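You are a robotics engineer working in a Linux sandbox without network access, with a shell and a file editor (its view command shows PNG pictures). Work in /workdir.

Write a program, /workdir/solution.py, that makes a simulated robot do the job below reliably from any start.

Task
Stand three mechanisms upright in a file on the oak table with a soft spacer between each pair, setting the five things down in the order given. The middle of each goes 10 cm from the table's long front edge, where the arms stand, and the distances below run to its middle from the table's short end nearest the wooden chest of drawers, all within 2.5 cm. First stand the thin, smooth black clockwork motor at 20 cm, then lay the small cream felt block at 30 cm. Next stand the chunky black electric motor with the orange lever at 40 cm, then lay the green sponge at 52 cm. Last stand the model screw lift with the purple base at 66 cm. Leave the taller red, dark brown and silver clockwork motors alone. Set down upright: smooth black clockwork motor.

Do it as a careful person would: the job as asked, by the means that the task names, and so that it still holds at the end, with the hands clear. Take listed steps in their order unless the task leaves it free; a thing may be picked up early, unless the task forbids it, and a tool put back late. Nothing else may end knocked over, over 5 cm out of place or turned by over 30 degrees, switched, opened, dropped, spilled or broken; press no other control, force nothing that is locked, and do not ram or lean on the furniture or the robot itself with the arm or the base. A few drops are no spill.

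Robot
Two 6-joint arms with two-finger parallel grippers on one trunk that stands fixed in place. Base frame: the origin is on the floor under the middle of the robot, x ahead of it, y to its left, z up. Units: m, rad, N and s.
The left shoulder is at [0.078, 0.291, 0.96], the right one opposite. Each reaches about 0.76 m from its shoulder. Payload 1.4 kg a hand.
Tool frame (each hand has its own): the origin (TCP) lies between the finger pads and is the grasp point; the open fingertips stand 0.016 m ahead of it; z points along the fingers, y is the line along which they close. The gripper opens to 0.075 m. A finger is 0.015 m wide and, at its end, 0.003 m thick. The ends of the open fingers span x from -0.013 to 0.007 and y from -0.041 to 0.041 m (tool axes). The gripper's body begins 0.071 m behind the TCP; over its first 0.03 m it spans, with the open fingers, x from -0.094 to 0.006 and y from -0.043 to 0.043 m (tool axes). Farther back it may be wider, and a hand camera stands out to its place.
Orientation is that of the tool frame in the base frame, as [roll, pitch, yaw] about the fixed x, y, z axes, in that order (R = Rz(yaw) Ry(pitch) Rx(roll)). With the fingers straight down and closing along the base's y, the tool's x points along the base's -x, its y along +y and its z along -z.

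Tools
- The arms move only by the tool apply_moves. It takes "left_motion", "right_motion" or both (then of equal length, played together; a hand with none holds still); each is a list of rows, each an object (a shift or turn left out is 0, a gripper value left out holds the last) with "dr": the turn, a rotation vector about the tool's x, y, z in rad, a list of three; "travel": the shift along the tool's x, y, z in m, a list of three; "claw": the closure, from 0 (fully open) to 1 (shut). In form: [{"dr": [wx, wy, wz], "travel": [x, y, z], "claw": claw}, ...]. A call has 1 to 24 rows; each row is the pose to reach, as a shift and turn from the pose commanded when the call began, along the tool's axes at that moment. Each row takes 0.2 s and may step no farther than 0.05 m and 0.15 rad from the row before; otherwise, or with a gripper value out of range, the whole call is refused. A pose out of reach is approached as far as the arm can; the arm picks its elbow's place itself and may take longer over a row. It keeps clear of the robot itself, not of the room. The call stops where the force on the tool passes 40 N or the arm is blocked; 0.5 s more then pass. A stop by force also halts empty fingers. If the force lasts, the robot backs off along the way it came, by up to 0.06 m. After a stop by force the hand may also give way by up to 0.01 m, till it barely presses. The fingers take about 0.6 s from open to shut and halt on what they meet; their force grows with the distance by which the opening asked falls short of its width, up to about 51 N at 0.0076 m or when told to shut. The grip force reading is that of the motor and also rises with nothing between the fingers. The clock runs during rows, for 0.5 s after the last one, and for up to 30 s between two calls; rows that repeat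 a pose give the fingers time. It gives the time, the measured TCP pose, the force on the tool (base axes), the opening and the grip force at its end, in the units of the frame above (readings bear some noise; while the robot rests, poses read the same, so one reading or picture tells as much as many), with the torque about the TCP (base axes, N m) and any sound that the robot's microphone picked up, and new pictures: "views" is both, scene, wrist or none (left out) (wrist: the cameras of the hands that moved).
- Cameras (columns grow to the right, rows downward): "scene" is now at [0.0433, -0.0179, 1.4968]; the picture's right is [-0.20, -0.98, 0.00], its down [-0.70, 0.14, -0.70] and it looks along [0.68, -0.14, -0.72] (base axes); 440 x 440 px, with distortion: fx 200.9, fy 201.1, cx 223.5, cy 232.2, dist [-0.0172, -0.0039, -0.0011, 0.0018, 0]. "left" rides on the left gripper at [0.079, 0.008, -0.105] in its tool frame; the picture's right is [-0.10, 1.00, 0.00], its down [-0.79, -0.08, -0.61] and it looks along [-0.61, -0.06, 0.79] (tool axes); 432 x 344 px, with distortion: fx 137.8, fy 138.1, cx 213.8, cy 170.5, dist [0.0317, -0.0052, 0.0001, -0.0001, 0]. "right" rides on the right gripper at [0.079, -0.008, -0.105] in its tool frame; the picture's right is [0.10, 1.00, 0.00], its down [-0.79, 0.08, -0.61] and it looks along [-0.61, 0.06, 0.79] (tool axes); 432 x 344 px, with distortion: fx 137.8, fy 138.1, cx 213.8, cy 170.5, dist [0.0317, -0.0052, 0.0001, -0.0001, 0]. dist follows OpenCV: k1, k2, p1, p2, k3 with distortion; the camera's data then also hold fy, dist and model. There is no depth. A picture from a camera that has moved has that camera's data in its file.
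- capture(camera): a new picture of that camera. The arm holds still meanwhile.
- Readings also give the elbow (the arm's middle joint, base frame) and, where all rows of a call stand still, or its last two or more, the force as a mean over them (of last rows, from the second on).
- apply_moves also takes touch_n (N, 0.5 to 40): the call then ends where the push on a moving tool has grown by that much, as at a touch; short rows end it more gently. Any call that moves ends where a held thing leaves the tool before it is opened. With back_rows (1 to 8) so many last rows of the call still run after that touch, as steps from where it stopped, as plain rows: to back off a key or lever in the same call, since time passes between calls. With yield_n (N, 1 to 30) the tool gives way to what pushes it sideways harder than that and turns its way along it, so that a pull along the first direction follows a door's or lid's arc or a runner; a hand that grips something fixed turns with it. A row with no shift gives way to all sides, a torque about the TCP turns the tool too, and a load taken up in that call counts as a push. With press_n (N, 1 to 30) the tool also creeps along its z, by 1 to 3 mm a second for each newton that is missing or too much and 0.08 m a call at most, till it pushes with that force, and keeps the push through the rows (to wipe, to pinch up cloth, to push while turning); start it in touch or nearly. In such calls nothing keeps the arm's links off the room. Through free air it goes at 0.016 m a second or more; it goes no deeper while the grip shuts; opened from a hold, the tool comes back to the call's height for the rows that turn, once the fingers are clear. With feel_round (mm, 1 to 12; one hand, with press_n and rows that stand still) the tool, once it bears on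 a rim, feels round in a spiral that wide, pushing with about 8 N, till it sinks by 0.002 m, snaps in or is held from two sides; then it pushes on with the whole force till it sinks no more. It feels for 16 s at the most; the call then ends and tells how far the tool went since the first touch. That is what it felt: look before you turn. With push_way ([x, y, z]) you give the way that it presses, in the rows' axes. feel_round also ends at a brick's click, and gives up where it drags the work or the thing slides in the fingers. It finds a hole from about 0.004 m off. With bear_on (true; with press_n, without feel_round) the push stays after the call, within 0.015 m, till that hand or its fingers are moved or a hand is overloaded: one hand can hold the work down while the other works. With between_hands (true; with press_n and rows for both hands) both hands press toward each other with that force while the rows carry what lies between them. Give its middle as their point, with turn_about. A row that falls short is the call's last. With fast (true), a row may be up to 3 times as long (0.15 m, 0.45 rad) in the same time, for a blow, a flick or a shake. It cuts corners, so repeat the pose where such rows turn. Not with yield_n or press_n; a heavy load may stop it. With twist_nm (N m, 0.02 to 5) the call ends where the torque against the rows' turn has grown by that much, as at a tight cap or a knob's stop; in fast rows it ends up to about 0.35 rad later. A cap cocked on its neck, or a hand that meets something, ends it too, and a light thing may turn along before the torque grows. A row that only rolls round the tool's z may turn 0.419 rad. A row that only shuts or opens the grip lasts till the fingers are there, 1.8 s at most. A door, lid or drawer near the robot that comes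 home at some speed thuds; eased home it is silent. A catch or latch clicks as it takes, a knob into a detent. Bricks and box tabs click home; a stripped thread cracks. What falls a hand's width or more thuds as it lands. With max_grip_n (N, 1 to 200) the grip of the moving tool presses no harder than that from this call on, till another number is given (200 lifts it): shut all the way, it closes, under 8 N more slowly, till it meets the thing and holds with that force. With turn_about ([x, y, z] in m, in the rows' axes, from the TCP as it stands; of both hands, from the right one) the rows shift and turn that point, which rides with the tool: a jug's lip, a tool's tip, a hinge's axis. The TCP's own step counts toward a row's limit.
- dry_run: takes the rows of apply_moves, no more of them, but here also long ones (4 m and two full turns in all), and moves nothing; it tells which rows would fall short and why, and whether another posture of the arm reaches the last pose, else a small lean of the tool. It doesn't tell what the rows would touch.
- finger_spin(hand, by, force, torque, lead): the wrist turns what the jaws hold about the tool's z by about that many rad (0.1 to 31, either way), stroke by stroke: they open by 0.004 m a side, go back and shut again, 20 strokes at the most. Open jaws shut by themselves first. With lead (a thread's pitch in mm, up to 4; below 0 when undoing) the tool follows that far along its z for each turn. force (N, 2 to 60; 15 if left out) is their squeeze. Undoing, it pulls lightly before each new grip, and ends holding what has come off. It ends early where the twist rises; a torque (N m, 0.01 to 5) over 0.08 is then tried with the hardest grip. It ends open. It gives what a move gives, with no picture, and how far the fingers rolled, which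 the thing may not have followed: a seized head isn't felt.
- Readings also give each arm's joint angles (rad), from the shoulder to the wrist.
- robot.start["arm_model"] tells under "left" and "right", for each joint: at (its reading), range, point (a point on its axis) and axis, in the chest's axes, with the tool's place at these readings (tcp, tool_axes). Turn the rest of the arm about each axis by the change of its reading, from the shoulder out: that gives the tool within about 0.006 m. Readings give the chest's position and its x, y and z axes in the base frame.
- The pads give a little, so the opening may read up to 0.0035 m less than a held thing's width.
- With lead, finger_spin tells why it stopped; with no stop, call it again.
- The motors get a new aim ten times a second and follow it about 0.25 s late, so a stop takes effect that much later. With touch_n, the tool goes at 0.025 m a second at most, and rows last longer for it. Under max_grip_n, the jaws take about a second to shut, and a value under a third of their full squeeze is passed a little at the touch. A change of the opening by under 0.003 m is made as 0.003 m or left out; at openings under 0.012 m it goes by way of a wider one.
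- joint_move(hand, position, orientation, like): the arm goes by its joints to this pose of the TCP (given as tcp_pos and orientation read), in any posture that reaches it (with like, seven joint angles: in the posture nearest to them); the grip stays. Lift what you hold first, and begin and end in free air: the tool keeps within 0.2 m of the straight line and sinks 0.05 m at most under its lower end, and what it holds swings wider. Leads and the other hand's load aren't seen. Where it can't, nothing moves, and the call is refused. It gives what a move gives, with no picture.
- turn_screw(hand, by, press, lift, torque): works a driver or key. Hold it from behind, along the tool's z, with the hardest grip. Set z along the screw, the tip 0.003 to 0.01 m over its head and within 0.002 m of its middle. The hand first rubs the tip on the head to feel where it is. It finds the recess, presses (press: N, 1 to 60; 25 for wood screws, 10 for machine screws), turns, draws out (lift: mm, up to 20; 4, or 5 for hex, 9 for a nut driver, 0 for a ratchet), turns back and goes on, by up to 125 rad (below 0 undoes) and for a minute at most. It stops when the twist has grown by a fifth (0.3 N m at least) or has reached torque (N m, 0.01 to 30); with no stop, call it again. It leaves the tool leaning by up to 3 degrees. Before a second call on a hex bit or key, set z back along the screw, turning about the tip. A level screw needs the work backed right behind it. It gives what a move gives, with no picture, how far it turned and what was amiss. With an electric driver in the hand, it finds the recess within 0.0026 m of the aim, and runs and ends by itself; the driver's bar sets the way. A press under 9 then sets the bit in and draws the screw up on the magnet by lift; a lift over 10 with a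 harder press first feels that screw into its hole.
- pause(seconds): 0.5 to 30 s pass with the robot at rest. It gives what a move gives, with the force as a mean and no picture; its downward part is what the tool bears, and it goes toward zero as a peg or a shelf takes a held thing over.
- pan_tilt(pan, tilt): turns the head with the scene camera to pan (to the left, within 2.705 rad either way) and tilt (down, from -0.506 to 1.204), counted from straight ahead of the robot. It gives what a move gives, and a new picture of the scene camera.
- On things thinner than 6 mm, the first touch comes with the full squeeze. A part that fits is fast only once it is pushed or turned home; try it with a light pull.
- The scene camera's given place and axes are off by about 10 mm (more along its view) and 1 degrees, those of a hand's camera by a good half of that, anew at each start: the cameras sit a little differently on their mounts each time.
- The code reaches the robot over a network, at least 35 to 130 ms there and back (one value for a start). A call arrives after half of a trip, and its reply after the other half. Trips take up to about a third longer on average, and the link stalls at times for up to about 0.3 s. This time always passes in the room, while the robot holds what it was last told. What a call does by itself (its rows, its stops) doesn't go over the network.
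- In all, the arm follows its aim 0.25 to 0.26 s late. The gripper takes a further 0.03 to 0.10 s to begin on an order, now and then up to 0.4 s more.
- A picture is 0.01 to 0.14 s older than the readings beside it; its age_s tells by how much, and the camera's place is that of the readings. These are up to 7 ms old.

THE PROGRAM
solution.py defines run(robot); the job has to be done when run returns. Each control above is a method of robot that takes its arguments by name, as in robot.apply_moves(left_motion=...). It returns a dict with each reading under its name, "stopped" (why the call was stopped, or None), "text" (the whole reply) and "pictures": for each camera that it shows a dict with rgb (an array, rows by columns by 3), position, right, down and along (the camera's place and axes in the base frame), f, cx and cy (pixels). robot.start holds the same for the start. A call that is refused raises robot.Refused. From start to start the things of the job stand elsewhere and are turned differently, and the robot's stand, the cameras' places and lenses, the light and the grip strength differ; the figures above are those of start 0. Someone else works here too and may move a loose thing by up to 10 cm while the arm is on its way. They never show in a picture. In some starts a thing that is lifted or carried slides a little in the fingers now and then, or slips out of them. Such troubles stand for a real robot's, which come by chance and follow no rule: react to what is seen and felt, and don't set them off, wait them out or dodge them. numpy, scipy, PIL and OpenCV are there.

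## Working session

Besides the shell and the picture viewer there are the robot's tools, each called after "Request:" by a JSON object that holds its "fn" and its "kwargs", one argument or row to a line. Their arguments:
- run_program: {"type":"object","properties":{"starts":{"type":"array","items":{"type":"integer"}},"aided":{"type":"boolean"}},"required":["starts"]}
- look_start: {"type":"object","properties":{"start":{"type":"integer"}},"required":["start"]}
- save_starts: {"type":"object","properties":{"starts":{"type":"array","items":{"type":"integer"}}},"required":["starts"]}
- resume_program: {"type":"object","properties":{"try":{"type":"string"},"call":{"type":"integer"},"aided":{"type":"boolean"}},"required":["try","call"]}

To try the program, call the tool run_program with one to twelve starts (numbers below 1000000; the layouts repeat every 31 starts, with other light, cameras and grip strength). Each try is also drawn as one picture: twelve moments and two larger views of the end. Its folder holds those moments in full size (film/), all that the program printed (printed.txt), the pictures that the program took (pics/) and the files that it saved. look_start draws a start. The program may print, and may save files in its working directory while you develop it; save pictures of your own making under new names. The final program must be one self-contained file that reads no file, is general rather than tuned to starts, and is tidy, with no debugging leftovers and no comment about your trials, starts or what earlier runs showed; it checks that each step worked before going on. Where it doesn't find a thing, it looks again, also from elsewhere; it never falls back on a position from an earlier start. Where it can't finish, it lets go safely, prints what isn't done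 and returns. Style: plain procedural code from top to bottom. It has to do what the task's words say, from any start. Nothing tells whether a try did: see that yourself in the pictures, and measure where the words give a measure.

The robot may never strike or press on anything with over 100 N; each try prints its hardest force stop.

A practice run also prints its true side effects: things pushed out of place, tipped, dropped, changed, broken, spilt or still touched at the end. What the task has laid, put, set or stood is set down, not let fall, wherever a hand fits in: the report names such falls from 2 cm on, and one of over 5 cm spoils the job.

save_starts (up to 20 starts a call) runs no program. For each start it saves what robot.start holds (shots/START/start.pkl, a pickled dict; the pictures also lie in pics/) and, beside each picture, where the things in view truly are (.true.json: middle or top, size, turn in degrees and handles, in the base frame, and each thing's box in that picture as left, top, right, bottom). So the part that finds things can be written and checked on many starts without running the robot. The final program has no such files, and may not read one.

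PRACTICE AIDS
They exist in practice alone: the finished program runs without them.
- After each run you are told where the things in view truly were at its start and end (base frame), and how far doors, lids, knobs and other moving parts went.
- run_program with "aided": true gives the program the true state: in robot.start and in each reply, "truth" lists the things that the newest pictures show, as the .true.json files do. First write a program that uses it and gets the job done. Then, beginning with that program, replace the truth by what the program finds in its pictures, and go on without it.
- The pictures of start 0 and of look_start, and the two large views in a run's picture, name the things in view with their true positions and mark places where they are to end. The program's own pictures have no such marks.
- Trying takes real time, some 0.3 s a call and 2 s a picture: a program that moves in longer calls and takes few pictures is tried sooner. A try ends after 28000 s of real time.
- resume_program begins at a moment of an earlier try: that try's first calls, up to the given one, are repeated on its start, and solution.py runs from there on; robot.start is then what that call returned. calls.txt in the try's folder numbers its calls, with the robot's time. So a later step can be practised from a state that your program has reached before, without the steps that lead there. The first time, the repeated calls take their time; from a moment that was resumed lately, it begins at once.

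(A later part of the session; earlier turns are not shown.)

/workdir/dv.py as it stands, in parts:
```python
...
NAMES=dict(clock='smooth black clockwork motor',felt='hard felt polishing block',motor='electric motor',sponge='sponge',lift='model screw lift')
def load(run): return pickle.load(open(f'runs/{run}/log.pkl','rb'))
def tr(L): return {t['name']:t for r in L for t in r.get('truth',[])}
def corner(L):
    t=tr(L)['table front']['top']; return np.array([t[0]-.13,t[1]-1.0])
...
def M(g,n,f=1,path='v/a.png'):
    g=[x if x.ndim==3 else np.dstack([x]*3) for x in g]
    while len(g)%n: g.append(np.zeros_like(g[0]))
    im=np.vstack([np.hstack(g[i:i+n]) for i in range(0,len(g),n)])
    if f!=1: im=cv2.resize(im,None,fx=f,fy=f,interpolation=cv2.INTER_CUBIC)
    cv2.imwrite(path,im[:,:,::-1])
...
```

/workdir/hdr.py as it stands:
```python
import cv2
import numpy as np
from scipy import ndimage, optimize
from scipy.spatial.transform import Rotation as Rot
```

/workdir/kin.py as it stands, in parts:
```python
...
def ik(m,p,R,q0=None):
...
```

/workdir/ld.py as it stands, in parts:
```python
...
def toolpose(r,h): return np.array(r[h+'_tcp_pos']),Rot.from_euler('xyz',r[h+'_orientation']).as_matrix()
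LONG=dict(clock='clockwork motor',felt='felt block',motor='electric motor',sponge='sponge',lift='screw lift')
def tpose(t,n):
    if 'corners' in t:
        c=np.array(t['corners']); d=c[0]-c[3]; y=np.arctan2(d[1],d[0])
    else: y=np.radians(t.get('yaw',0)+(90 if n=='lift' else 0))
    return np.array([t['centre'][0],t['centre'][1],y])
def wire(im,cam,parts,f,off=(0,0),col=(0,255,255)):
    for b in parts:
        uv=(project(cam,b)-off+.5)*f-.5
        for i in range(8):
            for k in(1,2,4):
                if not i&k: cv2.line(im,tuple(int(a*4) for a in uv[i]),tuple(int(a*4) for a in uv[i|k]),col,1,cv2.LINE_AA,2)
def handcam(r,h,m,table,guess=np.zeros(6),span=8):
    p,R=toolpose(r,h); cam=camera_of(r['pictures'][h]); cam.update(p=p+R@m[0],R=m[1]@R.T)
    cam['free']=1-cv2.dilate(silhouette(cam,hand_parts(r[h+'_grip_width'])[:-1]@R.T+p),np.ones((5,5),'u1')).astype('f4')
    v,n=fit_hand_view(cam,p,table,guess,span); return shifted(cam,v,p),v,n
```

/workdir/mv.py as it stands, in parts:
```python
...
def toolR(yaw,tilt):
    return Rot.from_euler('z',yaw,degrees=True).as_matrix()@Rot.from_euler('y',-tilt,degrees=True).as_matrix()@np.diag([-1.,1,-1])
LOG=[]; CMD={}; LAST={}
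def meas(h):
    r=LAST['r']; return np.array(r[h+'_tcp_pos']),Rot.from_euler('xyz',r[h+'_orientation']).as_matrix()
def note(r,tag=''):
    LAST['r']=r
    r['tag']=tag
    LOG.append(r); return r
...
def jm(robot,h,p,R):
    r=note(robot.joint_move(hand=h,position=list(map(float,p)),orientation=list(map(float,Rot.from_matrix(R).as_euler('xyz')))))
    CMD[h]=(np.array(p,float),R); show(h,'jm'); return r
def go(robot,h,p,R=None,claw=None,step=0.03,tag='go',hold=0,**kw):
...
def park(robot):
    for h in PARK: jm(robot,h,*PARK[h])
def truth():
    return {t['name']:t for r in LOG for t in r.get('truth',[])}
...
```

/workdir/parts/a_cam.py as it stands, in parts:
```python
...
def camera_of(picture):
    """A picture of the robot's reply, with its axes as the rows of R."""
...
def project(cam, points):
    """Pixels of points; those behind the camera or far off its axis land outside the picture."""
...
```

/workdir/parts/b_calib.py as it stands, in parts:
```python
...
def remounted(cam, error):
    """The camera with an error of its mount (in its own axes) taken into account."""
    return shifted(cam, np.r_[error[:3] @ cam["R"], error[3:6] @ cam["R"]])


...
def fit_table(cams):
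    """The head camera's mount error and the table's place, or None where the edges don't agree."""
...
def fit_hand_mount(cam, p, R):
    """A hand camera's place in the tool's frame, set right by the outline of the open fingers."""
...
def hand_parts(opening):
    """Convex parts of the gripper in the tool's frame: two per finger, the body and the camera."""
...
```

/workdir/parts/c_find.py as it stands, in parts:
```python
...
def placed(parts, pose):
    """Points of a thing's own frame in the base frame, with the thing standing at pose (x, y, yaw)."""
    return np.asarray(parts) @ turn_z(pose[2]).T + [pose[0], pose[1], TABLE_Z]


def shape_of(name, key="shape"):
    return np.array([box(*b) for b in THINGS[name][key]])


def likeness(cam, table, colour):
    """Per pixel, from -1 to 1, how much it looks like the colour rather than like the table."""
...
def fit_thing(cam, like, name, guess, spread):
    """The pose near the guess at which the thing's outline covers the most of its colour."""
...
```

```bash
cd /workdir; for f in dv.py ld.py kin.py mv.py t_hand.py t_mod.py; do echo "#### $f"; cat $f; done; echo; echo "#### solution"; tail -n 70 solution.py
```

```text
#### dv.py
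import pickle,glob,numpy as np,cv2
from scipy.spatial.transform import Rotation as Rot
NAMES=dict(clock='smooth black clockwork motor',felt='hard felt polishing block',motor='electric motor',sponge='sponge',lift='model screw lift')
def load(run): return pickle.load(open(f'runs/{run}/log.pkl','rb'))
def tr(L): return {t['name']:t for r in L for t in r.get('truth',[])}
def corner(L):
    t=tr(L)['table front']['top']; return np.array([t[0]-.13,t[1]-1.0])
S5=[0,1,2,3,4,5,9,10,13,14,22,28]
def M(g,n,f=1,path='v/a.png'):
    g=[x if x.ndim==3 else np.dstack([x]*3) for x in g]
    while len(g)%n: g.append(np.zeros_like(g[0]))
    im=np.vstack([np.hstack(g[i:i+n]) for i in range(0,len(g),n)])
    if f!=1: im=cv2.resize(im,None,fx=f,fy=f,interpolation=cv2.INTER_CUBIC)
    cv2.imwrite(path,im[:,:,::-1])
def proj(p,P):
    R=np.array([p['right'],p['down'],p['along']]); c=(P-p['position'])@R.T
    z=np.maximum(c[...,2],1e-3); x=c[...,0]/z; y=c[...,1]/z; k1,k2,p1,p2,k3=p['dist']; r=x*x+y*y
    g=1+k1*r+k2*r*r
    return np.stack([p['f']*(x*g+2*p1*x*y+p2*(r+2*x*x))+p['cx'],p['fy']*(y*g+p1*(r+2*y*y)+2*p2*x*y)+p['cy']],-1)
#### ld.py
from dv import *
for f in ['hdr.py']+sorted(glob.glob('parts/*.py')): exec(compile(open(f).read(),f,'exec'))
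np.set_printoptions(precision=4,suppress=True,linewidth=170)
def toolpose(r,h): return np.array(r[h+'_tcp_pos']),Rot.from_euler('xyz',r[h+'_orientation']).as_matrix()
LONG=dict(clock='clockwork motor',felt='felt block',motor='electric motor',sponge='sponge',lift='screw lift')
def tpose(t,n):
    if 'corners' in t:
        c=np.array(t['corners']); d=c[0]-c[3]; y=np.arctan2(d[1],d[0])
    else: y=np.radians(t.get('yaw',0)+(90 if n=='lift' else 0))
    return np.array([t['centre'][0],t['centre'][1],y])
def wire(im,cam,parts,f,off=(0,0),col=(0,255,255)):
    for b in parts:
        uv=(project(cam,b)-off+.5)*f-.5
        for i in range(8):
            for k in(1,2,4):
                if not i&k: cv2.line(im,tuple(int(a*4) for a in uv[i]),tuple(int(a*4) for a in uv[i|k]),col,1,cv2.LINE_AA,2)
def handcam(r,h,m,table,guess=np.zeros(6),span=8):
    p,R=toolpose(r,h); cam=camera_of(r['pictures'][h]); cam.update(p=p+R@m[0],R=m[1]@R.T)
    cam['free']=1-cv2.dilate(silhouette(cam,hand_parts(r[h+'_grip_width'])[:-1]@R.T+p),np.ones((5,5),'u1')).astype('f4')
    v,n=fit_hand_view(cam,p,table,guess,span); return shifted(cam,v,p),v,n
#### kin.py
import numpy as np, pickle
from scipy.spatial.transform import Rotation as Rot
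def fk(m,q,chest=np.array([0,0,0.96])):
    R=np.eye(3); t=np.zeros(3); pts=[]; axs=[]
    for i in range(7):
        a=np.array(m['axis'][i]); p=np.array(m['point'][i])
        pts.append(R@p+t+chest); axs.append(R@a)
        if np.linalg.norm(a)<.5: continue
        Ri=Rot.from_rotvec(a/np.linalg.norm(a)*(q[i]-m['at'][i])).as_matrix()
        t=t+R@(p-Ri@p); R=R@Ri
    return R@np.array(m['tcp'])+t+chest, R@np.array(m['tool_axes']).T, np.array(pts), np.array(axs)
def ik(m,p,R,q0=None):
    q=np.array(m['at'] if q0 is None else q0,float); lo,hi=np.array(m['range']).T
    for it in range(80):
        pp,RR,pts,axs=fk(m,q)
        e=np.r_[p-pp,0.3*Rot.from_matrix(R@RR.T).as_rotvec()]
        if np.linalg.norm(e)<1e-4: break
        J=np.vstack([np.cross(axs,pp-pts).T,0.3*axs.T])
        dq=J.T@np.linalg.solve(J@J.T+1e-4*np.eye(6),e)
        q=np.clip(q+dq*min(1,0.3/np.abs(dq).max()),lo,hi)
    return q,np.linalg.norm(e)
def toolR(yaw,tilt):
    return Rot.from_euler('z',yaw).as_matrix()@Rot.from_euler('y',-tilt).as_matrix()@np.diag([-1.,1,-1])
if __name__=='__main__':
    d=pickle.load(open('shots/0/start.pkl','rb')); M=d['arm_model']
    for s in (1,5,9):
        e=pickle.load(open(f'shots/{s}/start.pkl','rb'))
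        for h in ('left','right'):
            p,R,_,_=fk(M[h],e[h+'_joint angles']); print(np.round(p-e[h+'_tcp_pos'],4),np.round(Rot.from_matrix(R).as_euler('xyz'),3),e[h+'_orientation'])
    for h in ('left','right'):
        print(h); p,R,pts,axs=fk(M[h],np.zeros(7)); print(np.round(p,4),np.round(R,3),np.round(pts,4),np.round(axs,3),sep='\n')
    for z in (0.775,0.82,0.88,0.95):
      print('z',z,'min tilt, right arm, yaw 0')
      for y in (-0.3,-0.2,-0.1,0,0.1,0.2):
        row=[]
        for x in (0.38,0.45,0.5,0.55,0.6,0.65,0.7,0.75):
            for t in range(0,91,5):
                q,e=ik(M['right'],np.array([x,y,z]),toolR(0,np.radians(t)))
                if e<1e-3 and q[3]>0.3: break
            else: t=-1
            row.append(t)
        print(y,row)
#### mv.py
import numpy as np, pickle, cv2
from scipy.spatial.transform import Rotation as Rot
def toolR(yaw,tilt):
    return Rot.from_euler('z',yaw,degrees=True).as_matrix()@Rot.from_euler('y',-tilt,degrees=True).as_matrix()@np.diag([-1.,1,-1])
LOG=[]; CMD={}; LAST={}
def meas(h):
    r=LAST['r']; return np.array(r[h+'_tcp_pos']),Rot.from_euler('xyz',r[h+'_orientation']).as_matrix()
def note(r,tag=''):
    LAST['r']=r
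    r['tag']=tag
    LOG.append(r); return r
def show(h,tag):
    r=LAST['r']; p,R=meas(h)
    print(f"{r['time_s']:6.1f} {tag:12s} {h} pos {np.round(p,4)} err {np.round(1000*(p-CMD[h][0]),1)} rot {np.round(Rot.from_matrix(R@CMD[h][1].T).as_rotvec(degrees=True),1)} F {r[h+'_contact_force']} w {r[h+'_grip_width']} g {r[h+'_gripper_force']} {r['stopped'] or ''}")
def jm(robot,h,p,R):
    r=note(robot.joint_move(hand=h,position=list(map(float,p)),orientation=list(map(float,Rot.from_matrix(R).as_euler('xyz')))))
    CMD[h]=(np.array(p,float),R); show(h,'jm'); return r
def go(robot,h,p,R=None,claw=None,step=0.03,tag='go',hold=0,**kw):
    p0,R0=CMD[h]; p=np.array(p,float); R=R0 if R is None else R
    d=R0.T@(p-p0); w=Rot.from_matrix(R0.T@R).as_rotvec()
    n=int(min(24-hold,max(1,np.ceil(np.linalg.norm(d)/step),np.ceil(np.linalg.norm(w)/0.12))))
    rows=[{'travel':(d*min(i,n)/n).tolist(),'dr':(w*min(i,n)/n).tolist()} for i in range(1,n+1+hold)]
    if claw is not None:
        for x in rows: x['claw']=claw
    r=note(robot.apply_moves(**{h+'_motion':rows},**kw),tag)
    CMD[h]=(p,R); show(h,tag)
    if r['stopped']: CMD[h]=meas(h)
    return r
PARK={'left':([0.2,0.62,1.0],toolR(30,0)),'right':([0.15,-0.6,1.0],toolR(-30,0))}
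def park(robot):
    for h in PARK: jm(robot,h,*PARK[h])
def truth():
    return {t['name']:t for r in LOG for t in r.get('truth',[])}
NAMES=dict(clock='smooth black clockwork motor',felt='hard felt polishing block',motor='electric motor',sponge='sponge',lift='model screw lift')
#### t_hand.py
from ld import *
import time
ims=[];OUT={}
for s in S5:
    L=load(f'005_start{s}'); c=corner(L); t0=time.time()
    err,table=fit_table([camera_of(r['pictures']['scene']) for r in L if r['tag']=='scene'][::-1])
    print('\n',s,((table[:2]-c)*1000).round(1),end=''); OUT[s]=dict(err=err,table=table)
    for h in('right','left'):
        rs=[r for r in L if r['tag'] in NAMES and h in r['pictures']]
        m=fit_hand_mount(camera_of(rs[-1]['pictures'][h]),*toolpose(rs[-1],h)); OUT[s][h]=m
        for r in rs:
            p,R=toolpose(r,h); cam=camera_of(r['pictures'][h]); cam.update(p=p+R@m[0],R=m[1]@R.T)
            cam['free']=1-cv2.dilate(silhouette(cam,hand_parts(.075)[:-1]@R.T+p),np.ones((5,5),'u1')).astype('f4')
            v,n=fit_hand_view(cam,p,table,np.zeros(6),8); OUT[s][r['tag']]=v
            print('  ',(v[:3]*1000).round().astype(int),np.degrees(v[3:]).round(1),n,end='')
            im=(cam['rgb']*(.6+.4*cam['free'][...,None])).astype('u1')
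            for u in project(shifted(cam,v,p),table_marks(table,100)[:,:3]): cv2.circle(im,tuple(int(round(a)) for a in u),0,(0,0,255),-1)
            ims.append(im[:250,36:396][::-1,::-1])
M(ims[5:20]+ims[-5:],5,1.1)
pickle.dump(OUT,open('cal5.pkl','wb'))
V=np.array([OUT[s][n] for s in S5 for n in NAMES]); print(V.mean(0),V.std(0))
#### t_mod.py
from ld import *
import os,sys
L=load('004_start6'); T=tr(L); table=np.r_[corner(L),0]
if not os.path.exists('c4.pkl'):
    C=[]
    for i,r in enumerate(L[4:]):
        h=list(r['pictures'])[0]
        m=fit_hand_mount(camera_of(L[4 if h=='left' else 18]['pictures'][h]),*toolpose(L[4 if h=='left' else 18],h))
        cam,v,n=handcam(r,h,m,table); print(i,h,(v[:3]*1000).round(),np.degrees(v[3:]).round(1),n); C.append(cam)
    pickle.dump(C,open('c4.pkl','wb'))
C=pickle.load(open('c4.pkl','rb')); ims=[]
EX={'lift':[box((.0245,.0495),(-.039,.039),(.013,.141)),box((.037,.037),(-.022,.022),(.03,.141))]}
for i,n in ((0,'lift'),(2,'lift'),(4,'lift'),(7,'motor'),(8,'motor'),(10,'motor'),(13,'clock'),(15,'clock'),(17,'clock')):
    cam=C[i]; name=LONG[n]; p0=tpose(T[NAMES[n]],n)
    like=likeness(cam,table,THINGS[name]['colour'])*cam['free']
    p,m,sh=fit_thing(cam,like,name,p0,np.array([.005,.005,.05])); print(i,n,((p-p0)*[1000,1000,57]).round(1),round(m,2),round(sh,2))
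    uv=project(cam,placed([[0,0,.065 if n=='lift' else .035]],p))[0]; w=90 if n=='lift' else 60; off=np.clip(uv-w,0,300).astype(int); f=540/(2*w)
    im=cv2.resize((255*(cam['rgb'][off[1]:off[1]+2*w,off[0]:off[0]+2*w]/255)**.6).astype('u1'),None,fx=f,fy=f,interpolation=cv2.INTER_CUBIC)
    wire(im,cam,placed(list(shape_of(name))+list(shape_of(name,'holes'))+EX.get(n,[]),p),f,off); ims.append(im[::-1,::-1])
M(ims,3)

#### solution
import numpy as np, pickle, cv2
from scipy.spatial.transform import Rotation as Rot
def toolR(yaw,tilt):
    return Rot.from_euler('z',yaw,degrees=True).as_matrix()@Rot.from_euler('y',-tilt,degrees=True).as_matrix()@np.diag([-1.,1,-1])
LOG=[]; CMD={}; LAST={}
def meas(h):
    r=LAST['r']; return np.array(r[h+'_tcp_pos']),Rot.from_euler('xyz',r[h+'_orientation']).as_matrix()
def note(r,tag=''):
    LAST['r']=r
    r['tag']=tag
    LOG.append(r); return r
def show(h,tag):
    r=LAST['r']; p,R=meas(h)
    print(f"{r['time_s']:6.1f} {tag:12s} {h} pos {np.round(p,4)} err {np.round(1000*(p-CMD[h][0]),1)} rot {np.round(Rot.from_matrix(R@CMD[h][1].T).as_rotvec(degrees=True),1)} F {r[h+'_contact_force']} w {r[h+'_grip_width']} g {r[h+'_gripper_force']} {r['stopped'] or ''}")
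def jm(robot,h,p,R):
    r=note(robot.joint_move(hand=h,position=list(map(float,p)),orientation=list(map(float,Rot.from_matrix(R).as_euler('xyz')))))
    CMD[h]=(np.array(p,float),R); show(h,'jm'); return r
def go(robot,h,p,R=None,claw=None,step=0.03,tag='go',hold=0,**kw):
    p0,R0=CMD[h]; p=np.array(p,float); R=R0 if R is None else R
    d=R0.T@(p-p0); w=Rot.from_matrix(R0.T@R).as_rotvec()
    n=int(min(24-hold,max(1,np.ceil(np.linalg.norm(d)/step),np.ceil(np.linalg.norm(w)/0.12))))
    rows=[{'travel':(d*min(i,n)/n).tolist(),'dr':(w*min(i,n)/n).tolist()} for i in range(1,n+1+hold)]
    if claw is not None:
        for x in rows: x['claw']=claw
    r=note(robot.apply_moves(**{h+'_motion':rows},**kw),tag)
    CMD[h]=(p,R); show(h,tag)
    if r['stopped']: CMD[h]=meas(h)
    return r
PARK={'left':([0.2,0.62,1.0],toolR(30,0)),'right':([0.15,-0.6,1.0],toolR(-30,0))}
def park(robot):
    for h in PARK: jm(robot,h,*PARK[h])
def truth():
    return {t['name']:t for r in LOG for t in r.get('truth',[])}
NAMES=dict(clock='smooth black clockwork motor',felt='hard felt polishing block',motor='electric motor',sponge='sponge',lift='model screw lift')
def run(robot):
    note(dict(robot.start),'start')
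    park(robot)
    for pan,tilt in ((-0.35,0.9),(0.35,1.1),(0,1.0)):
        note(robot.pan_tilt(pan=pan,tilt=tilt),'scene')
    T=truth()
    for n,h,tilt,off in (('clock','right',30,[-0.04,0,0.08]),('sponge','right',45,[-0.07,0,0.11]),('felt','left',40,[-0.05,0,0.11]),('motor','left',35,[-0.04,0,0.08]),('lift','left',55,[-0.04,0,0.06])):
        c=np.array(T[NAMES[n]]['centre'])+off
        if n in('clock','felt'): jm(robot,h,[0.36,-0.2 if h=='right' else 0.2,1.0],toolR(0,tilt))
        if n=='lift': go(robot,h,[c[0]-0.05,c[1],1.0],toolR(0,tilt))
        else: go(robot,h,[c[0],c[1],0.97],toolR(0,tilt))
        go(robot,h,c,tag=n,views='both',hold=1)
        go(robot,h,[c[0]-0.03,c[1],1.0 if n=='lift' else 0.97])
        if n=='sponge': jm(robot,h,*PARK[h])
    pickle.dump(LOG,open('log.pkl','wb'))
```

```bash
cd /workdir; cat > t_mod.py <<'E'
from ld import *
import os,sys
L=load('004_start6'); T=tr(L); table=np.r_[corner(L),0]
NOM={}
for h in('left','right'):
    d=pickle.load(open('shots/6/start.pkl','rb')); p,R=toolpose(d,h); c=camera_of(d['pictures'][h]); NOM[h]=((c['p']-p)@R,c['R']@R)
def fill(r):
    h=list(r['pictures'])[0]; c=camera_of(r['pictures'][h]); R=c['R'].T@NOM[h][1]; p=c['p']-R@NOM[h][0]
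    r[h+'_tcp_pos']=p; r[h+'_orientation']=Rot.from_matrix(R).as_euler('xyz'); r[h+'_grip_width']=.075; return h
if not os.path.exists('c4.pkl'):
    C=[]
    for r in L[4:]: fill(r)
    for i,r in enumerate(L[4:]):
        h=list(r['pictures'])[0]
        m=fit_hand_mount(camera_of(L[4 if h=='left' else 18]['pictures'][h]),*toolpose(L[4 if h=='left' else 18],h))
        cam,v,n=handcam(r,h,m,table); print(i,h,(v[:3]*1000).round(),np.degrees(v[3:]).round(1),n); C.append(cam)
    pickle.dump(C,open('c4.pkl','wb'))
C=pickle.load(open('c4.pkl','rb')); ims=[]
EX={'lift':[box((.0245,.0495),(-.039,.039),(.013,.141)),box((.037,.037),(-.022,.022),(.03,.141))]}
for i,n in ((0,'lift'),(2,'lift'),(4,'lift'),(7,'motor'),(8,'motor'),(10,'motor'),(13,'clock'),(15,'clock'),(17,'clock')):
    cam=C[i]; name=LONG[n]; p0=tpose(T[NAMES[n]],n)
    like=likeness(cam,table,THINGS[name]['colour'])*cam['free']
    p,m,sh=fit_thing(cam,like,name,p0,np.array([.005,.005,.05])); print(i,n,((p-p0)*[1000,1000,57]).round(1),round(m,2),round(sh,2))
    uv=project(cam,placed([[0,0,.065 if n=='lift' else .035]],p))[0]; w=90 if n=='lift' else 60; off=np.clip(uv-w,0,[432-2*w,344-2*w]).astype(int); f=540/(2*w)
    im=cv2.resize((255*(cam['rgb'][off[1]:off[1]+2*w,off[0]:off[0]+2*w]/255)**.6).astype('u1'),None,fx=f,fy=f,interpolation=cv2.INTER_CUBIC)
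    wire(im,cam,placed(list(shape_of(name))+list(shape_of(name,'holes'))+EX.get(n,[]),p),f,off); ims.append(im[::-1,::-1])
M(ims,3)
E
python t_mod.py
```

```text
0 left [-0.  0.  3.] [ 0.1 -2.8  0.4] 155
1 left [1. 0. 4.] [ 0.7 -2.6 -0. ] 186
2 left [2. 0. 3.] [-0.  -3.   0.3] 152
3 left [ 0. -0.  5.] [ 0.5 -2.6  0.1] 160
4 left [-0.  0.  4.] [ 1.2 -2.1  0.1] 151
5 left [-1. -0.  7.] [-0.1 -2.6  0.4] 166
6 left [-1.  1.  5.] [ 0.6 -2.4  0.5] 190
7 left [1. 0. 2.] [-0.3 -2.8  1. ] 115
8 left [-0.  0.  2.] [-0.2 -2.8  0.1] 147
9 left [1. 0. 5.] [-1.  -3.3  0.1] 150
10 left [-0.  0.  1.] [-1.1  3.2  1.7] 60
11 left [-0.  0.  3.] [-1.  -2.7  0.3] 133
12 left [-3. -1.  6.] [-0.4 -2.4  0.4] 159
13 right [-3. -2. -3.] [ 2.   3.4 -3.8] 126
14 right [ 1.  0. -1.] [ 0.8  3.7 -5.7] 117
15 right [-2.  0. -3.] [ 1.2  5.8 -4.5] 112
16 right [ 5. -2. -1.] [-0.4  3.5 -5. ] 129
17 right [ 5. -2. -3.] [-0.6  1.  -4.7] 121
18 right [-2. -4. -7.] [ 1.6  4.6 -4. ] 123
19 right [ 3. -4. -4.] [ 1.   1.9 -4.1] 115
0 lift [-4.5  0.9 -0.2] 0.27 1.0
2 lift [-0.7  1.7  0.6] 0.49 1.0
4 lift [ 1.9 -0.6  2.1] 0.55 1.0
7 motor [12.5  5.3  0.5] 0.73 1.0
8 motor [5.8 0.6 0.5] 0.67 0.99
10 motor [ 19.7 -12.2   3.7] 0.74 0.97
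13 clock [-3.4  3.9  1.3] 0.5 1.0
15 clock [2.6 6.  0.6] 0.88 0.98
17 clock [ 2.7  4.9 -0.5] 0.67 1.0
```

View /workdir/v/a.png

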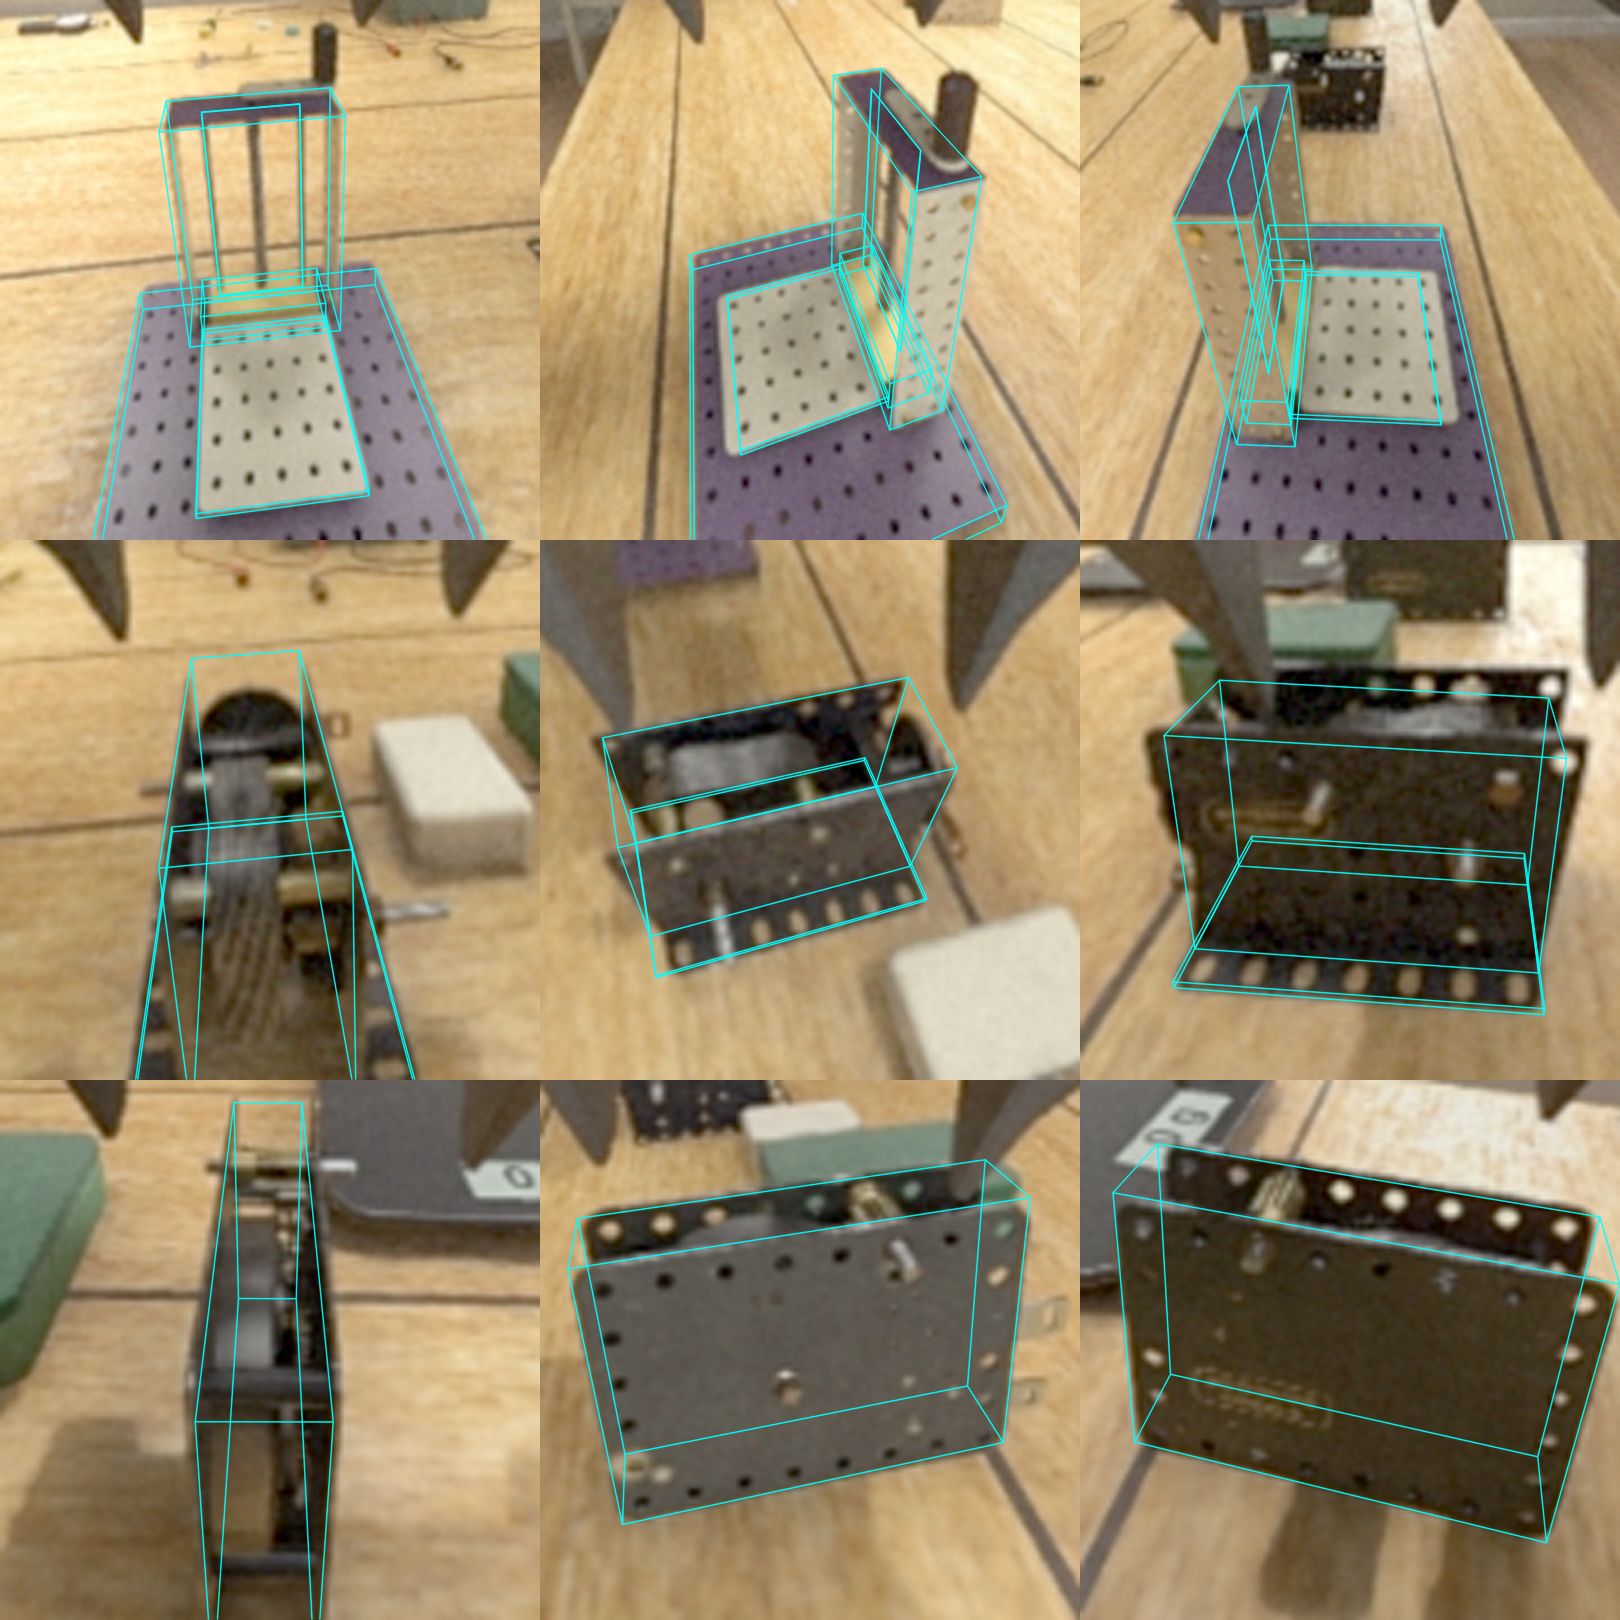

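```bash
cd /workdir
cp mv.py solution.py; cat >> solution.py <<'E'
import builtins
_f=open('out.txt','w')
def print(*a): builtins.print(*a,file=_f,flush=True)
def settle(robot,h,p,n=2,**kw):
    for i in range(n):
        go(robot,h,CMD[h][0]+(np.array(p)-meas(h)[0]),tag='settle',hold=1,**kw)
def run(robot):
    note(dict(robot.start),'start')
    park(robot)
    for pan,tilt in ((-0.35,0.9),(0.35,1.1),(0,1.0)):
        note(robot.pan_tilt(pan=pan,tilt=tilt),'scene')
    # side views of the left hand
    note(robot.pan_tilt(pan=0.2,tilt=0.6),'x')
    for p,R in (([0.36,0.05,1.2],toolR(-90,50)),([0.40,0.1,1.25],toolR(-90,90)@Rot.from_euler('z',60,degrees=True).as_matrix()),([0.40,0.1,1.25],toolR(-90,90)@Rot.from_euler('z',-30,degrees=True).as_matrix()),([0.40,0.1,1.25],toolR(-90,90)@Rot.from_euler('z',-110,degrees=True).as_matrix())):
        try:
            jm(robot,'left',p,R); go(robot,'left',p,views='scene',tag='side')
        except robot.Refused as e: print(e)
    note(robot.pan_tilt(pan=0,tilt=1.0),'x')
    jm(robot,'left',[0.36,0.3,1.05],toolR(0,55))
    T=truth(); c=np.array(T[NAMES['lift']]['centre'][:2]+[0.86])+[0.037,0,0]
    R=toolR(0,55); h='left'
    go(robot,h,c-0.12*R[:,2]+[0,0,0.03],R,claw=0.15)
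    go(robot,h,c-0.05*R[:,2],views='both',hold=1,tag='pre')
    T=truth(); c=np.array(T[NAMES['lift']]['centre'][:2]+[0.86])+[0.037,0,0]
    settle(robot,h,c-0.05*R[:,2],views='wrist')
    go(robot,h,CMD[h][0]+0.05*R[:,2],step=0.008,views='both',tag='in')
    go(robot,h,CMD[h][0],claw=1,hold=3,views='both',tag='shut')
    for i in range(4): go(robot,h,CMD[h][0]+[0,0,0.015],step=0.005,hold=1,views='both' if i==3 else 'none',tag='up')
    print(truth()[NAMES['lift']])
    tf=T['table front']['top']; g=np.array([tf[0]-0.03+0.037,tf[1]-1+0.66,CMD[h][0][2]])
    go(robot,h,g,step=0.015,views='both',tag='carry')
    print(truth()[NAMES['lift']])
    for i in range(16): go(robot,h,CMD[h][0]-[0,0,0.004],hold=1,tag='down')
    go(robot,h,CMD[h][0],claw=0.15,hold=3,views='both',tag='open')
    go(robot,h,CMD[h][0]-0.06*R[:,2],step=0.01,views='both',tag='out')
    pickle.dump(LOG,open('log.pkl','wb'))
E
```

```text
(no output)
```

Request:
{"fn": "run_program", "kwargs": {
  "starts": [6],
  "aided": true
}}

```text
start 6: the program ran to its end; ended at 54 s after 44 calls; force stops 0; side effects: none; picture: runs/006_start6/film.png
truly, at the start (base frame, m): smooth black clockwork motor middle [0.491, -0.179, 0.798], turned 0.0 degrees; table front top [0.41, 0.6, 0.76], turned -90.0 degrees; hard felt polishing block middle [0.53, 0.0, 0.771], turned 0.0 degrees; electric motor middle [0.483, 0.067, 0.792], turned 0.0 degrees; sponge middle [0.547, -0.078, 0.776]; model screw lift middle [0.454, 0.277, 0.831], turned -90.0 degrees; electric motor shaft middle [0.455, 0.054, 0.792], turned to 0.0 degrees (shut 0.0, open 360.0); lift platform middle [0.467, 0.277, 0.781], slid to -0.0 (shut 0.0, open 0.049); smooth black clockwork motor drive shaft middle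 [0.51, -0.179, 0.83], turned to 0.0 degrees (shut 0.0, open 360.0)
truly, at the end (base frame, m): smooth black clockwork motor middle [0.491, -0.179, 0.798], turned 0.0 degrees; table front top [0.41, 0.6, 0.76], turned -90.0 degrees; hard felt polishing block middle [0.53, 0.0, 0.771], turned 0.0 degrees; electric motor middle [0.483, 0.067, 0.792], turned 0.0 degrees; sponge middle [0.547, -0.078, 0.776]; model screw lift middle [0.476, 0.277, 0.831], turned -90.0 degrees; lift screw crank middle [0.513, 0.263, 0.878], turned to -0.0 degrees (shut 0.0, open 2160.0); lift platform middle [0.489, 0.277, 0.781], slid to -0.0 (shut 0.0, open 0.049); knurled brush cap middle [0.455, 0.055, 0.814], turned 0.0 degrees; electric motor shaft middle [0.455, 0.054, 0.792], turned to 0.0 degrees (shut 0.0, open 360.0)
truly, parts that move: electric motor shaft turns from 0 (shut) to 360 (open) degrees: 0 at the start, 0 to 0 on the way, 0 at the end; lift platform slides from 0 (shut) to 49 (open) mm: -0 at the start, -0 to -0 on the way, -0 at the end; smooth black clockwork motor drive shaft turns from 0 (shut) to 360 (open) degrees: 0 at the start, 0 to 0 on the way, 0 at the end; lift screw crank turns from 0 (shut) to 2160 (open) degrees: -0 at the start, -0 to -0 on the way, -0 at the end; inner terminal nut turns from 0 (shut) to 360 (open) degrees: 0 at the start, 0 to 0 on the way, 0 at the end
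```

```bash
cd /workdir; cut -c1-190 runs/006_start6/out.txt; python - <<'E'
from ld import *
L=load('006_start6')
g=[r['pictures']['scene']['rgb'][40:384,4:436] for r in L if r['tag']=='side']
g+=[r['pictures']['left']['rgb'][::-1,::-1] for r in L if r['tag'] in('pre','in','shut','carry')]
M(g,4,1)
E
```

```text
   1.8 jm           left pos [0.1998 0.6195 1.0021] err [-0.2 -0.5  2.1] rot [ 0.8 -0.1  0.2] F [-2.7, -6.4, -2.0] w 0.075 g 0.0 
   3.0 jm           right pos [ 0.1496 -0.5999  1.0004] err [-0.4  0.1  0.4] rot [-0.7  0.1 -0.1] F [-2.5, 5.4, -3.3] w 0.075 g 0.1 
it found no way there; nothing moved
  10.2 jm           left pos [0.4007 0.101  1.2522] err [0.7 1.  2.2] rot [ 0.2 -0.4  0.4] F [-2.3, 1.4, -1.6] w 0.075 g 0.2 
  11.0 side         left pos [0.4007 0.101  1.2522] err [0.7 1.  2.2] rot [ 0.2 -0.3  0.4] F [0.7, 0.1, -0.4] w 0.075 g 0.0 
  12.3 jm           left pos [0.3977 0.0987 1.2503] err [-2.3 -1.3  0.3] rot [ 0.  -0.4  0.2] F [-4.3, 0.3, -4.6] w 0.075 g 0.1 
  13.1 side         left pos [0.3977 0.0988 1.2504] err [-2.3 -1.2  0.4] rot [ 0.  -0.5  0.2] F [-3.4, -0.8, -2.8] w 0.075 g 0.0 
  14.3 jm           left pos [0.3976 0.0987 1.2539] err [-2.4 -1.3  3.9] rot [-0.1 -0.8  0.1] F [-0.9, 0.2, 0.7] w 0.075 g 0.1 
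  15.1 side         left pos [0.3976 0.0987 1.2539] err [-2.4 -1.3  3.9] rot [-0.1 -0.8  0.2] F [-0.3, -0.7, 0.0] w 0.075 g 0.1 
  17.8 jm           left pos [0.3634 0.2977 1.0528] err [ 3.4 -2.3  2.8] rot [-0.3 -0.4 -0.4] F [2.0, -2.9, 0.1] w 0.075 g 0.1 
  19.2 go           left pos [0.3932 0.2781 0.9625] err [0.5 1.1 3.7] rot [ 0.2 -0.2 -0. ] F [2.4, 2.5, 2.7] w 0.0639 g 0.0 
  20.8 pre          left pos [0.4474 0.2753 0.8898] err [-2.6 -1.7  1.1] rot [0.2 0.2 0.3] F [-1.6, -0.8, 1.3] w 0.0639 g 0.0 
  21.7 settle       left pos [0.4483 0.2781 0.8852] err [-4.4 -0.6 -2.4] rot [0.1 0.8 0.4] F [-3.4, -0.3, -0.5] w 0.0639 g 0.1 
  22.7 settle       left pos [0.4522 0.2774 0.8898] err [-2.2 -0.2 -1.2] rot [ 0.1 -0.   0.4] F [-2.3, -1.6, -1.5] w 0.0639 g 0.0 
  24.7 in           left pos [0.5005 0.2775 0.8745] err [ 5.1 -0.1 12.1] rot [-0.  -2.5  0.5] F [-3.8, 0.5, 3.5] w 0.0637 g 0.0 
  26.6 shut         left pos [0.495  0.2771 0.865 ] err [-0.4 -0.5  2.6] rot [-0.1 -0.3  0.1] F [-1.4, -0.9, 2.3] w 0.0 g 43.5 
  28.2 up           left pos [0.4927 0.2771 0.8711] err [-2.7 -0.5 -6.3] rot [-0.2  0.7 -0.1] F [0.7, -0.4, -1.9] w 0.0 g 43.7 
  29.8 up           left pos [0.4915 0.2772 0.8834] err [-3.9 -0.4 -9. ] rot [-0.1  1.1  0. ] F [-0.1, 0.4, -3.3] w 0.0 g 44.5 
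  31.4 up           left pos [0.4885 0.2773 0.8936] err [ -6.9  -0.3 -13.8] rot [-0.1  2.2  0. ] F [0.8, -0.8, -5.4] w 0.0 g 43.9 
  32.9 up           left pos [0.493  0.277  0.9151] err [-2.4 -0.6 -7.3] rot [-0.2  0.8 -0. ] F [0.5, -0.5, -2.9] w 0.0 g 43.9 
{'name': 'model screw lift', 'centre': [0.476, 0.277, 0.831], 'size': [0.14, 0.114, 0.141], 'yaw': -90.0, 'tilt': 0, 'foot_top_z': [0.76, 0.901]}
  34.7 carry        left pos [0.4204 0.2598 0.924 ] err [ 3.4 -0.2  1.6] rot [-0.1 -0.5 -0.3] F [4.7, 1.5, 0.6] w 0.0 g 44.0 
{'name': 'model screw lift', 'centre': [0.476, 0.277, 0.831], 'size': [0.14, 0.114, 0.141], 'yaw': -90.0, 'tilt': 0, 'foot_top_z': [0.76, 0.901]}
  35.7 down         left pos [0.4177 0.2604 0.9202] err [0.7 0.4 1.8] rot [ 0.  -0.  -0.3] F [2.1, -0.3, 0.7] w 0.0 g 43.9 
  36.7 down         left pos [0.417  0.2602 0.9175] err [0.  0.2 3.1] rot [ 0.  -0.1 -0.2] F [-0.6, 0.4, 2.0] w 0.0 g 44.1 
  37.6 down         left pos [0.418  0.26   0.9131] err [1.  0.  2.7] rot [ 0.  -0.1 -0.2] F [0.4, 1.3, 2.5] w 0.0 g 43.3 
  38.6 down         left pos [0.4174 0.2603 0.9088] err [0.4 0.3 2.4] rot [ 0.  -0.1 -0.2] F [-0.7, 0.9, 2.1] w 0.0 g 44.0 
  39.5 down         left pos [0.4174 0.2602 0.9057] err [0.4 0.2 3.3] rot [ 0.  -0.1 -0.2] F [-0.9, 0.2, 3.2] w 0.0 g 44.2 
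  40.5 down         left pos [0.4179 0.2603 0.9009] err [0.9 0.3 2.5] rot [-0.  -0.2 -0.2] F [0.2, 0.5, 2.0] w 0.0 g 43.9 
  41.5 down         left pos [0.4183 0.2604 0.8974] err [1.3 0.4 3. ] rot [-0.  -0.2 -0.2] F [-0.7, 0.0, 1.9] w 0.0 g 43.8 
  42.4 down         left pos [0.4176 0.2603 0.8931] err [0.6 0.3 2.7] rot [-0.  -0.1 -0.2] F [1.0, 0.2, 2.1] w 0.0 g 44.0 
  43.4 down         left pos [0.4178 0.2604 0.8895] err [0.8 0.4 3.1] rot [-0.  -0.2 -0.2] F [0.0, 0.6, 2.5] w 0.0 g 44.0 
  44.4 down         left pos [0.4178 0.2604 0.8849] err [0.8 0.4 2.5] rot [ 0.  -0.1 -0.2] F [1.2, 0.9, 1.2] w 0.0 g 44.3 
  45.3 down         left pos [0.4178 0.2602 0.8814] err [0.8 0.2 3. ] rot [ 0.  -0.2 -0.2] F [1.0, 0.1, 2.2] w 0.0 g 44.0 
  46.3 down         left pos [0.4177 0.2603 0.8768] err [0.7 0.3 2.4] rot [ 0.  -0.1 -0.2] F [0.2, 0.0, 2.1] w 0.0 g 43.8 
  47.2 down         left pos [0.4185 0.26   0.8728] err [1.5 0.  2.4] rot [-0.  -0.2 -0.2] F [0.2, 0.5, 2.7] w 0.0 g 43.8 
  48.2 down         left pos [0.4182 0.2601 0.8687] err [1.2 0.1 2.3] rot [-0.  -0.2 -0.2] F [0.9, 0.7, 2.6] w 0.0 g 43.7 
  49.2 down         left pos [0.4177 0.2601 0.8648] err [0.7 0.1 2.4] rot [ 0.  -0.1 -0.2] F [0.0, 0.3, 2.9] w 0.0 g 43.6 
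  50.1 down         left pos [0.4187 0.2598 0.8611] err [ 1.7 -0.2  2.7] rot [ 0.  -0.2 -0.2] F [-0.4, 0.8, 2.4] w 0.0 g 44.2 
  51.9 open         left pos [0.4173 0.2607 0.8598] err [0.3 0.7 1.4] rot [-0.1 -0.1  0. ] F [-1.3, 0.5, 0.6] w 0.0637 g 0.0 
  53.7 out          left pos [0.3715 0.2599 0.8941] err [ 3.6 -0.1  1.3] rot [-0.1 -0.6 -0.3] F [5.7, 0.5, -0.7] w 0.0637 g 0.0 
```

View /workdir/v/a.png

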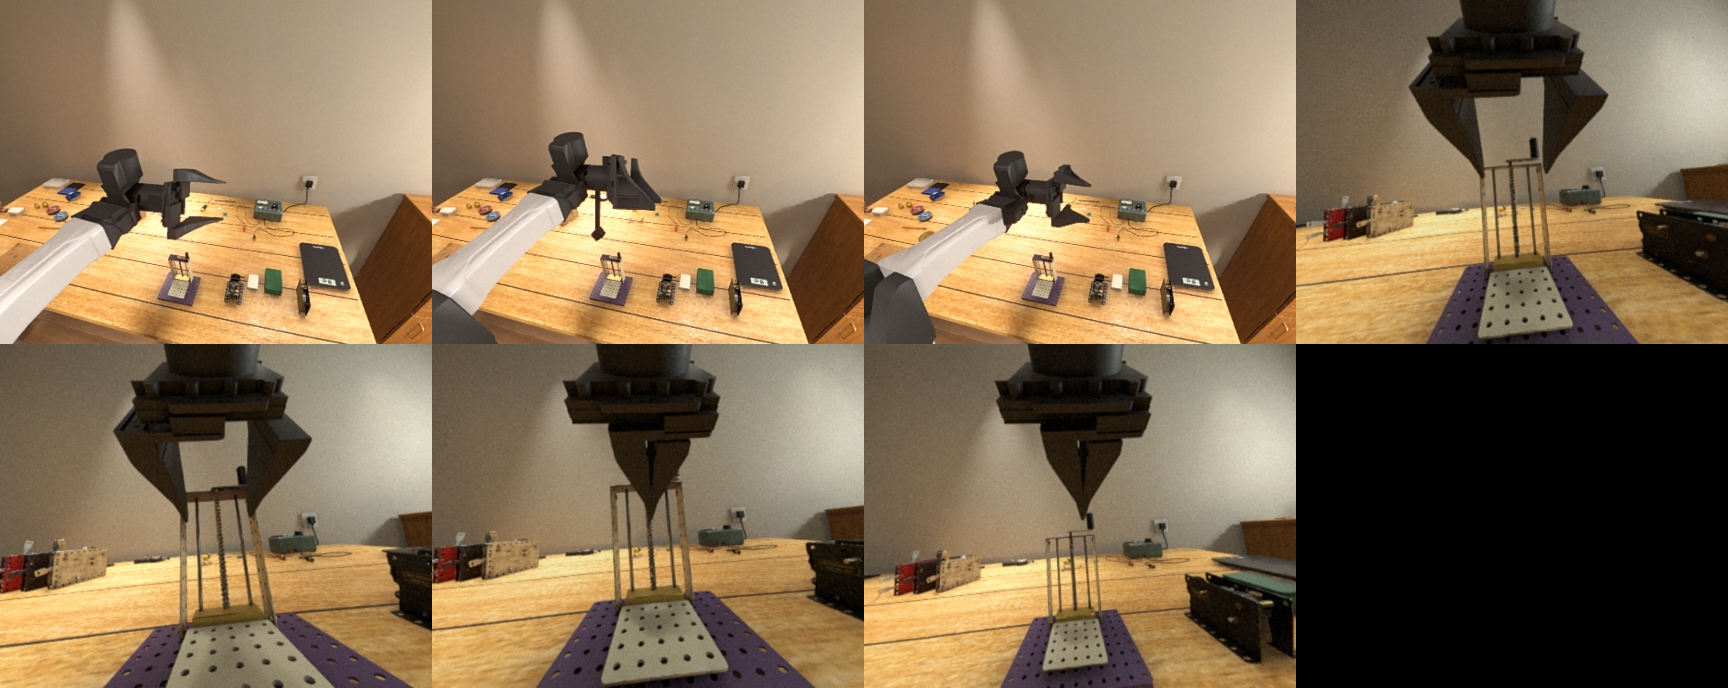

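```bash
cd /workdir; cat > t_side.py <<'E'
from ld import *
L=load('006_start6')
err,table=fit_table([camera_of(r['pictures']['scene']) for r in L if r['tag']=='scene'][::-1])
ims=[]
P=list(hand_parts(.075)[:-1])+[box((.072,.104),(-.01,.026),(-.132,-.098)),box((-.03,.03),(-.03,.03),(-.19,-.10))]
for r in [r for r in L if r['tag']=='side']:
    cam=remounted(camera_of(r['pictures']['scene']),err); p,R=toolpose(r,'left')
    uv=project(cam,p-.11*R[:,2]); w=80; off=(uv-w).astype(int); f=3.5
    im=cv2.resize((255*(cam['rgb'][off[1]:off[1]+2*w,off[0]:off[0]+2*w]/255)**.6).astype('u1'),None,fx=f,fy=f,interpolation=cv2.INTER_CUBIC)
    wire(im,cam,np.array(P)@R.T+p,f,off); ims.append(im)
M(ims,3)
from kin import *
m=L[0]['arm_model']['left']; print(np.round(m['range'],2).tolist())
for x in(.36,.38,.41,.45,.5):
  for y in (.2,.3):
    print(x,y,[(t,np.round(q[[1,3,4]],2).tolist()) if e<1e-3 else (t,None) for t in(50,60,70) for q,e in [ik(m,np.array([x,y,.828]),toolR(0,np.radians(t)))]])
E
python t_side.py
```

```text
[[-2.58, 3.02], [-1.54, 2.06], [0.0, 0.0], [0.03, 3.05], [-1.54, 1.54], [0.03, 3.11], [-2.06, 2.06]]
0.36 0.2 [(50, [0.01, 2.75, -0.43]), (60, [0.1, 2.89, -0.83]), (70, [0.35, 3.0, -1.37])]
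0.36 0.3 [(50, [-0.08, 2.85, -0.51]), (60, [0.03, 3.0, -0.94]), (70, None)]
0.38 0.2 [(50, [0.08, 2.68, -0.44]), (60, [0.15, 2.82, -0.83]), (70, [0.37, 2.93, -1.33])]
0.38 0.3 [(50, [0.0, 2.77, -0.51]), (60, [0.1, 2.93, -0.93]), (70, [0.4, 3.04, -1.51])]
0.41 0.2 [(50, [0.17, 2.57, -0.43]), (60, [0.23, 2.72, -0.81]), (70, [0.4, 2.82, -1.27])]
0.41 0.3 [(50, [0.11, 2.66, -0.5]), (60, [0.18, 2.81, -0.9]), (70, [0.4, 2.92, -1.4])]
0.45 0.2 [(50, [0.28, 2.42, -0.4]), (60, [0.32, 2.57, -0.77]), (70, [0.45, 2.67, -1.18])]
0.45 0.3 [(50, [0.23, 2.5, -0.46]), (60, [0.28, 2.65, -0.84]), (70, [0.44, 2.76, -1.27])]
0.5 0.2 [(50, [0.42, 2.21, -0.34]), (60, [0.44, 2.36, -0.69]), (70, [0.53, 2.48, -1.07])]
0.5 0.3 [(50, [0.38, 2.28, -0.39]), (60, [0.41, 2.44, -0.75]), (70, [0.51, 2.55, -1.14])]
```

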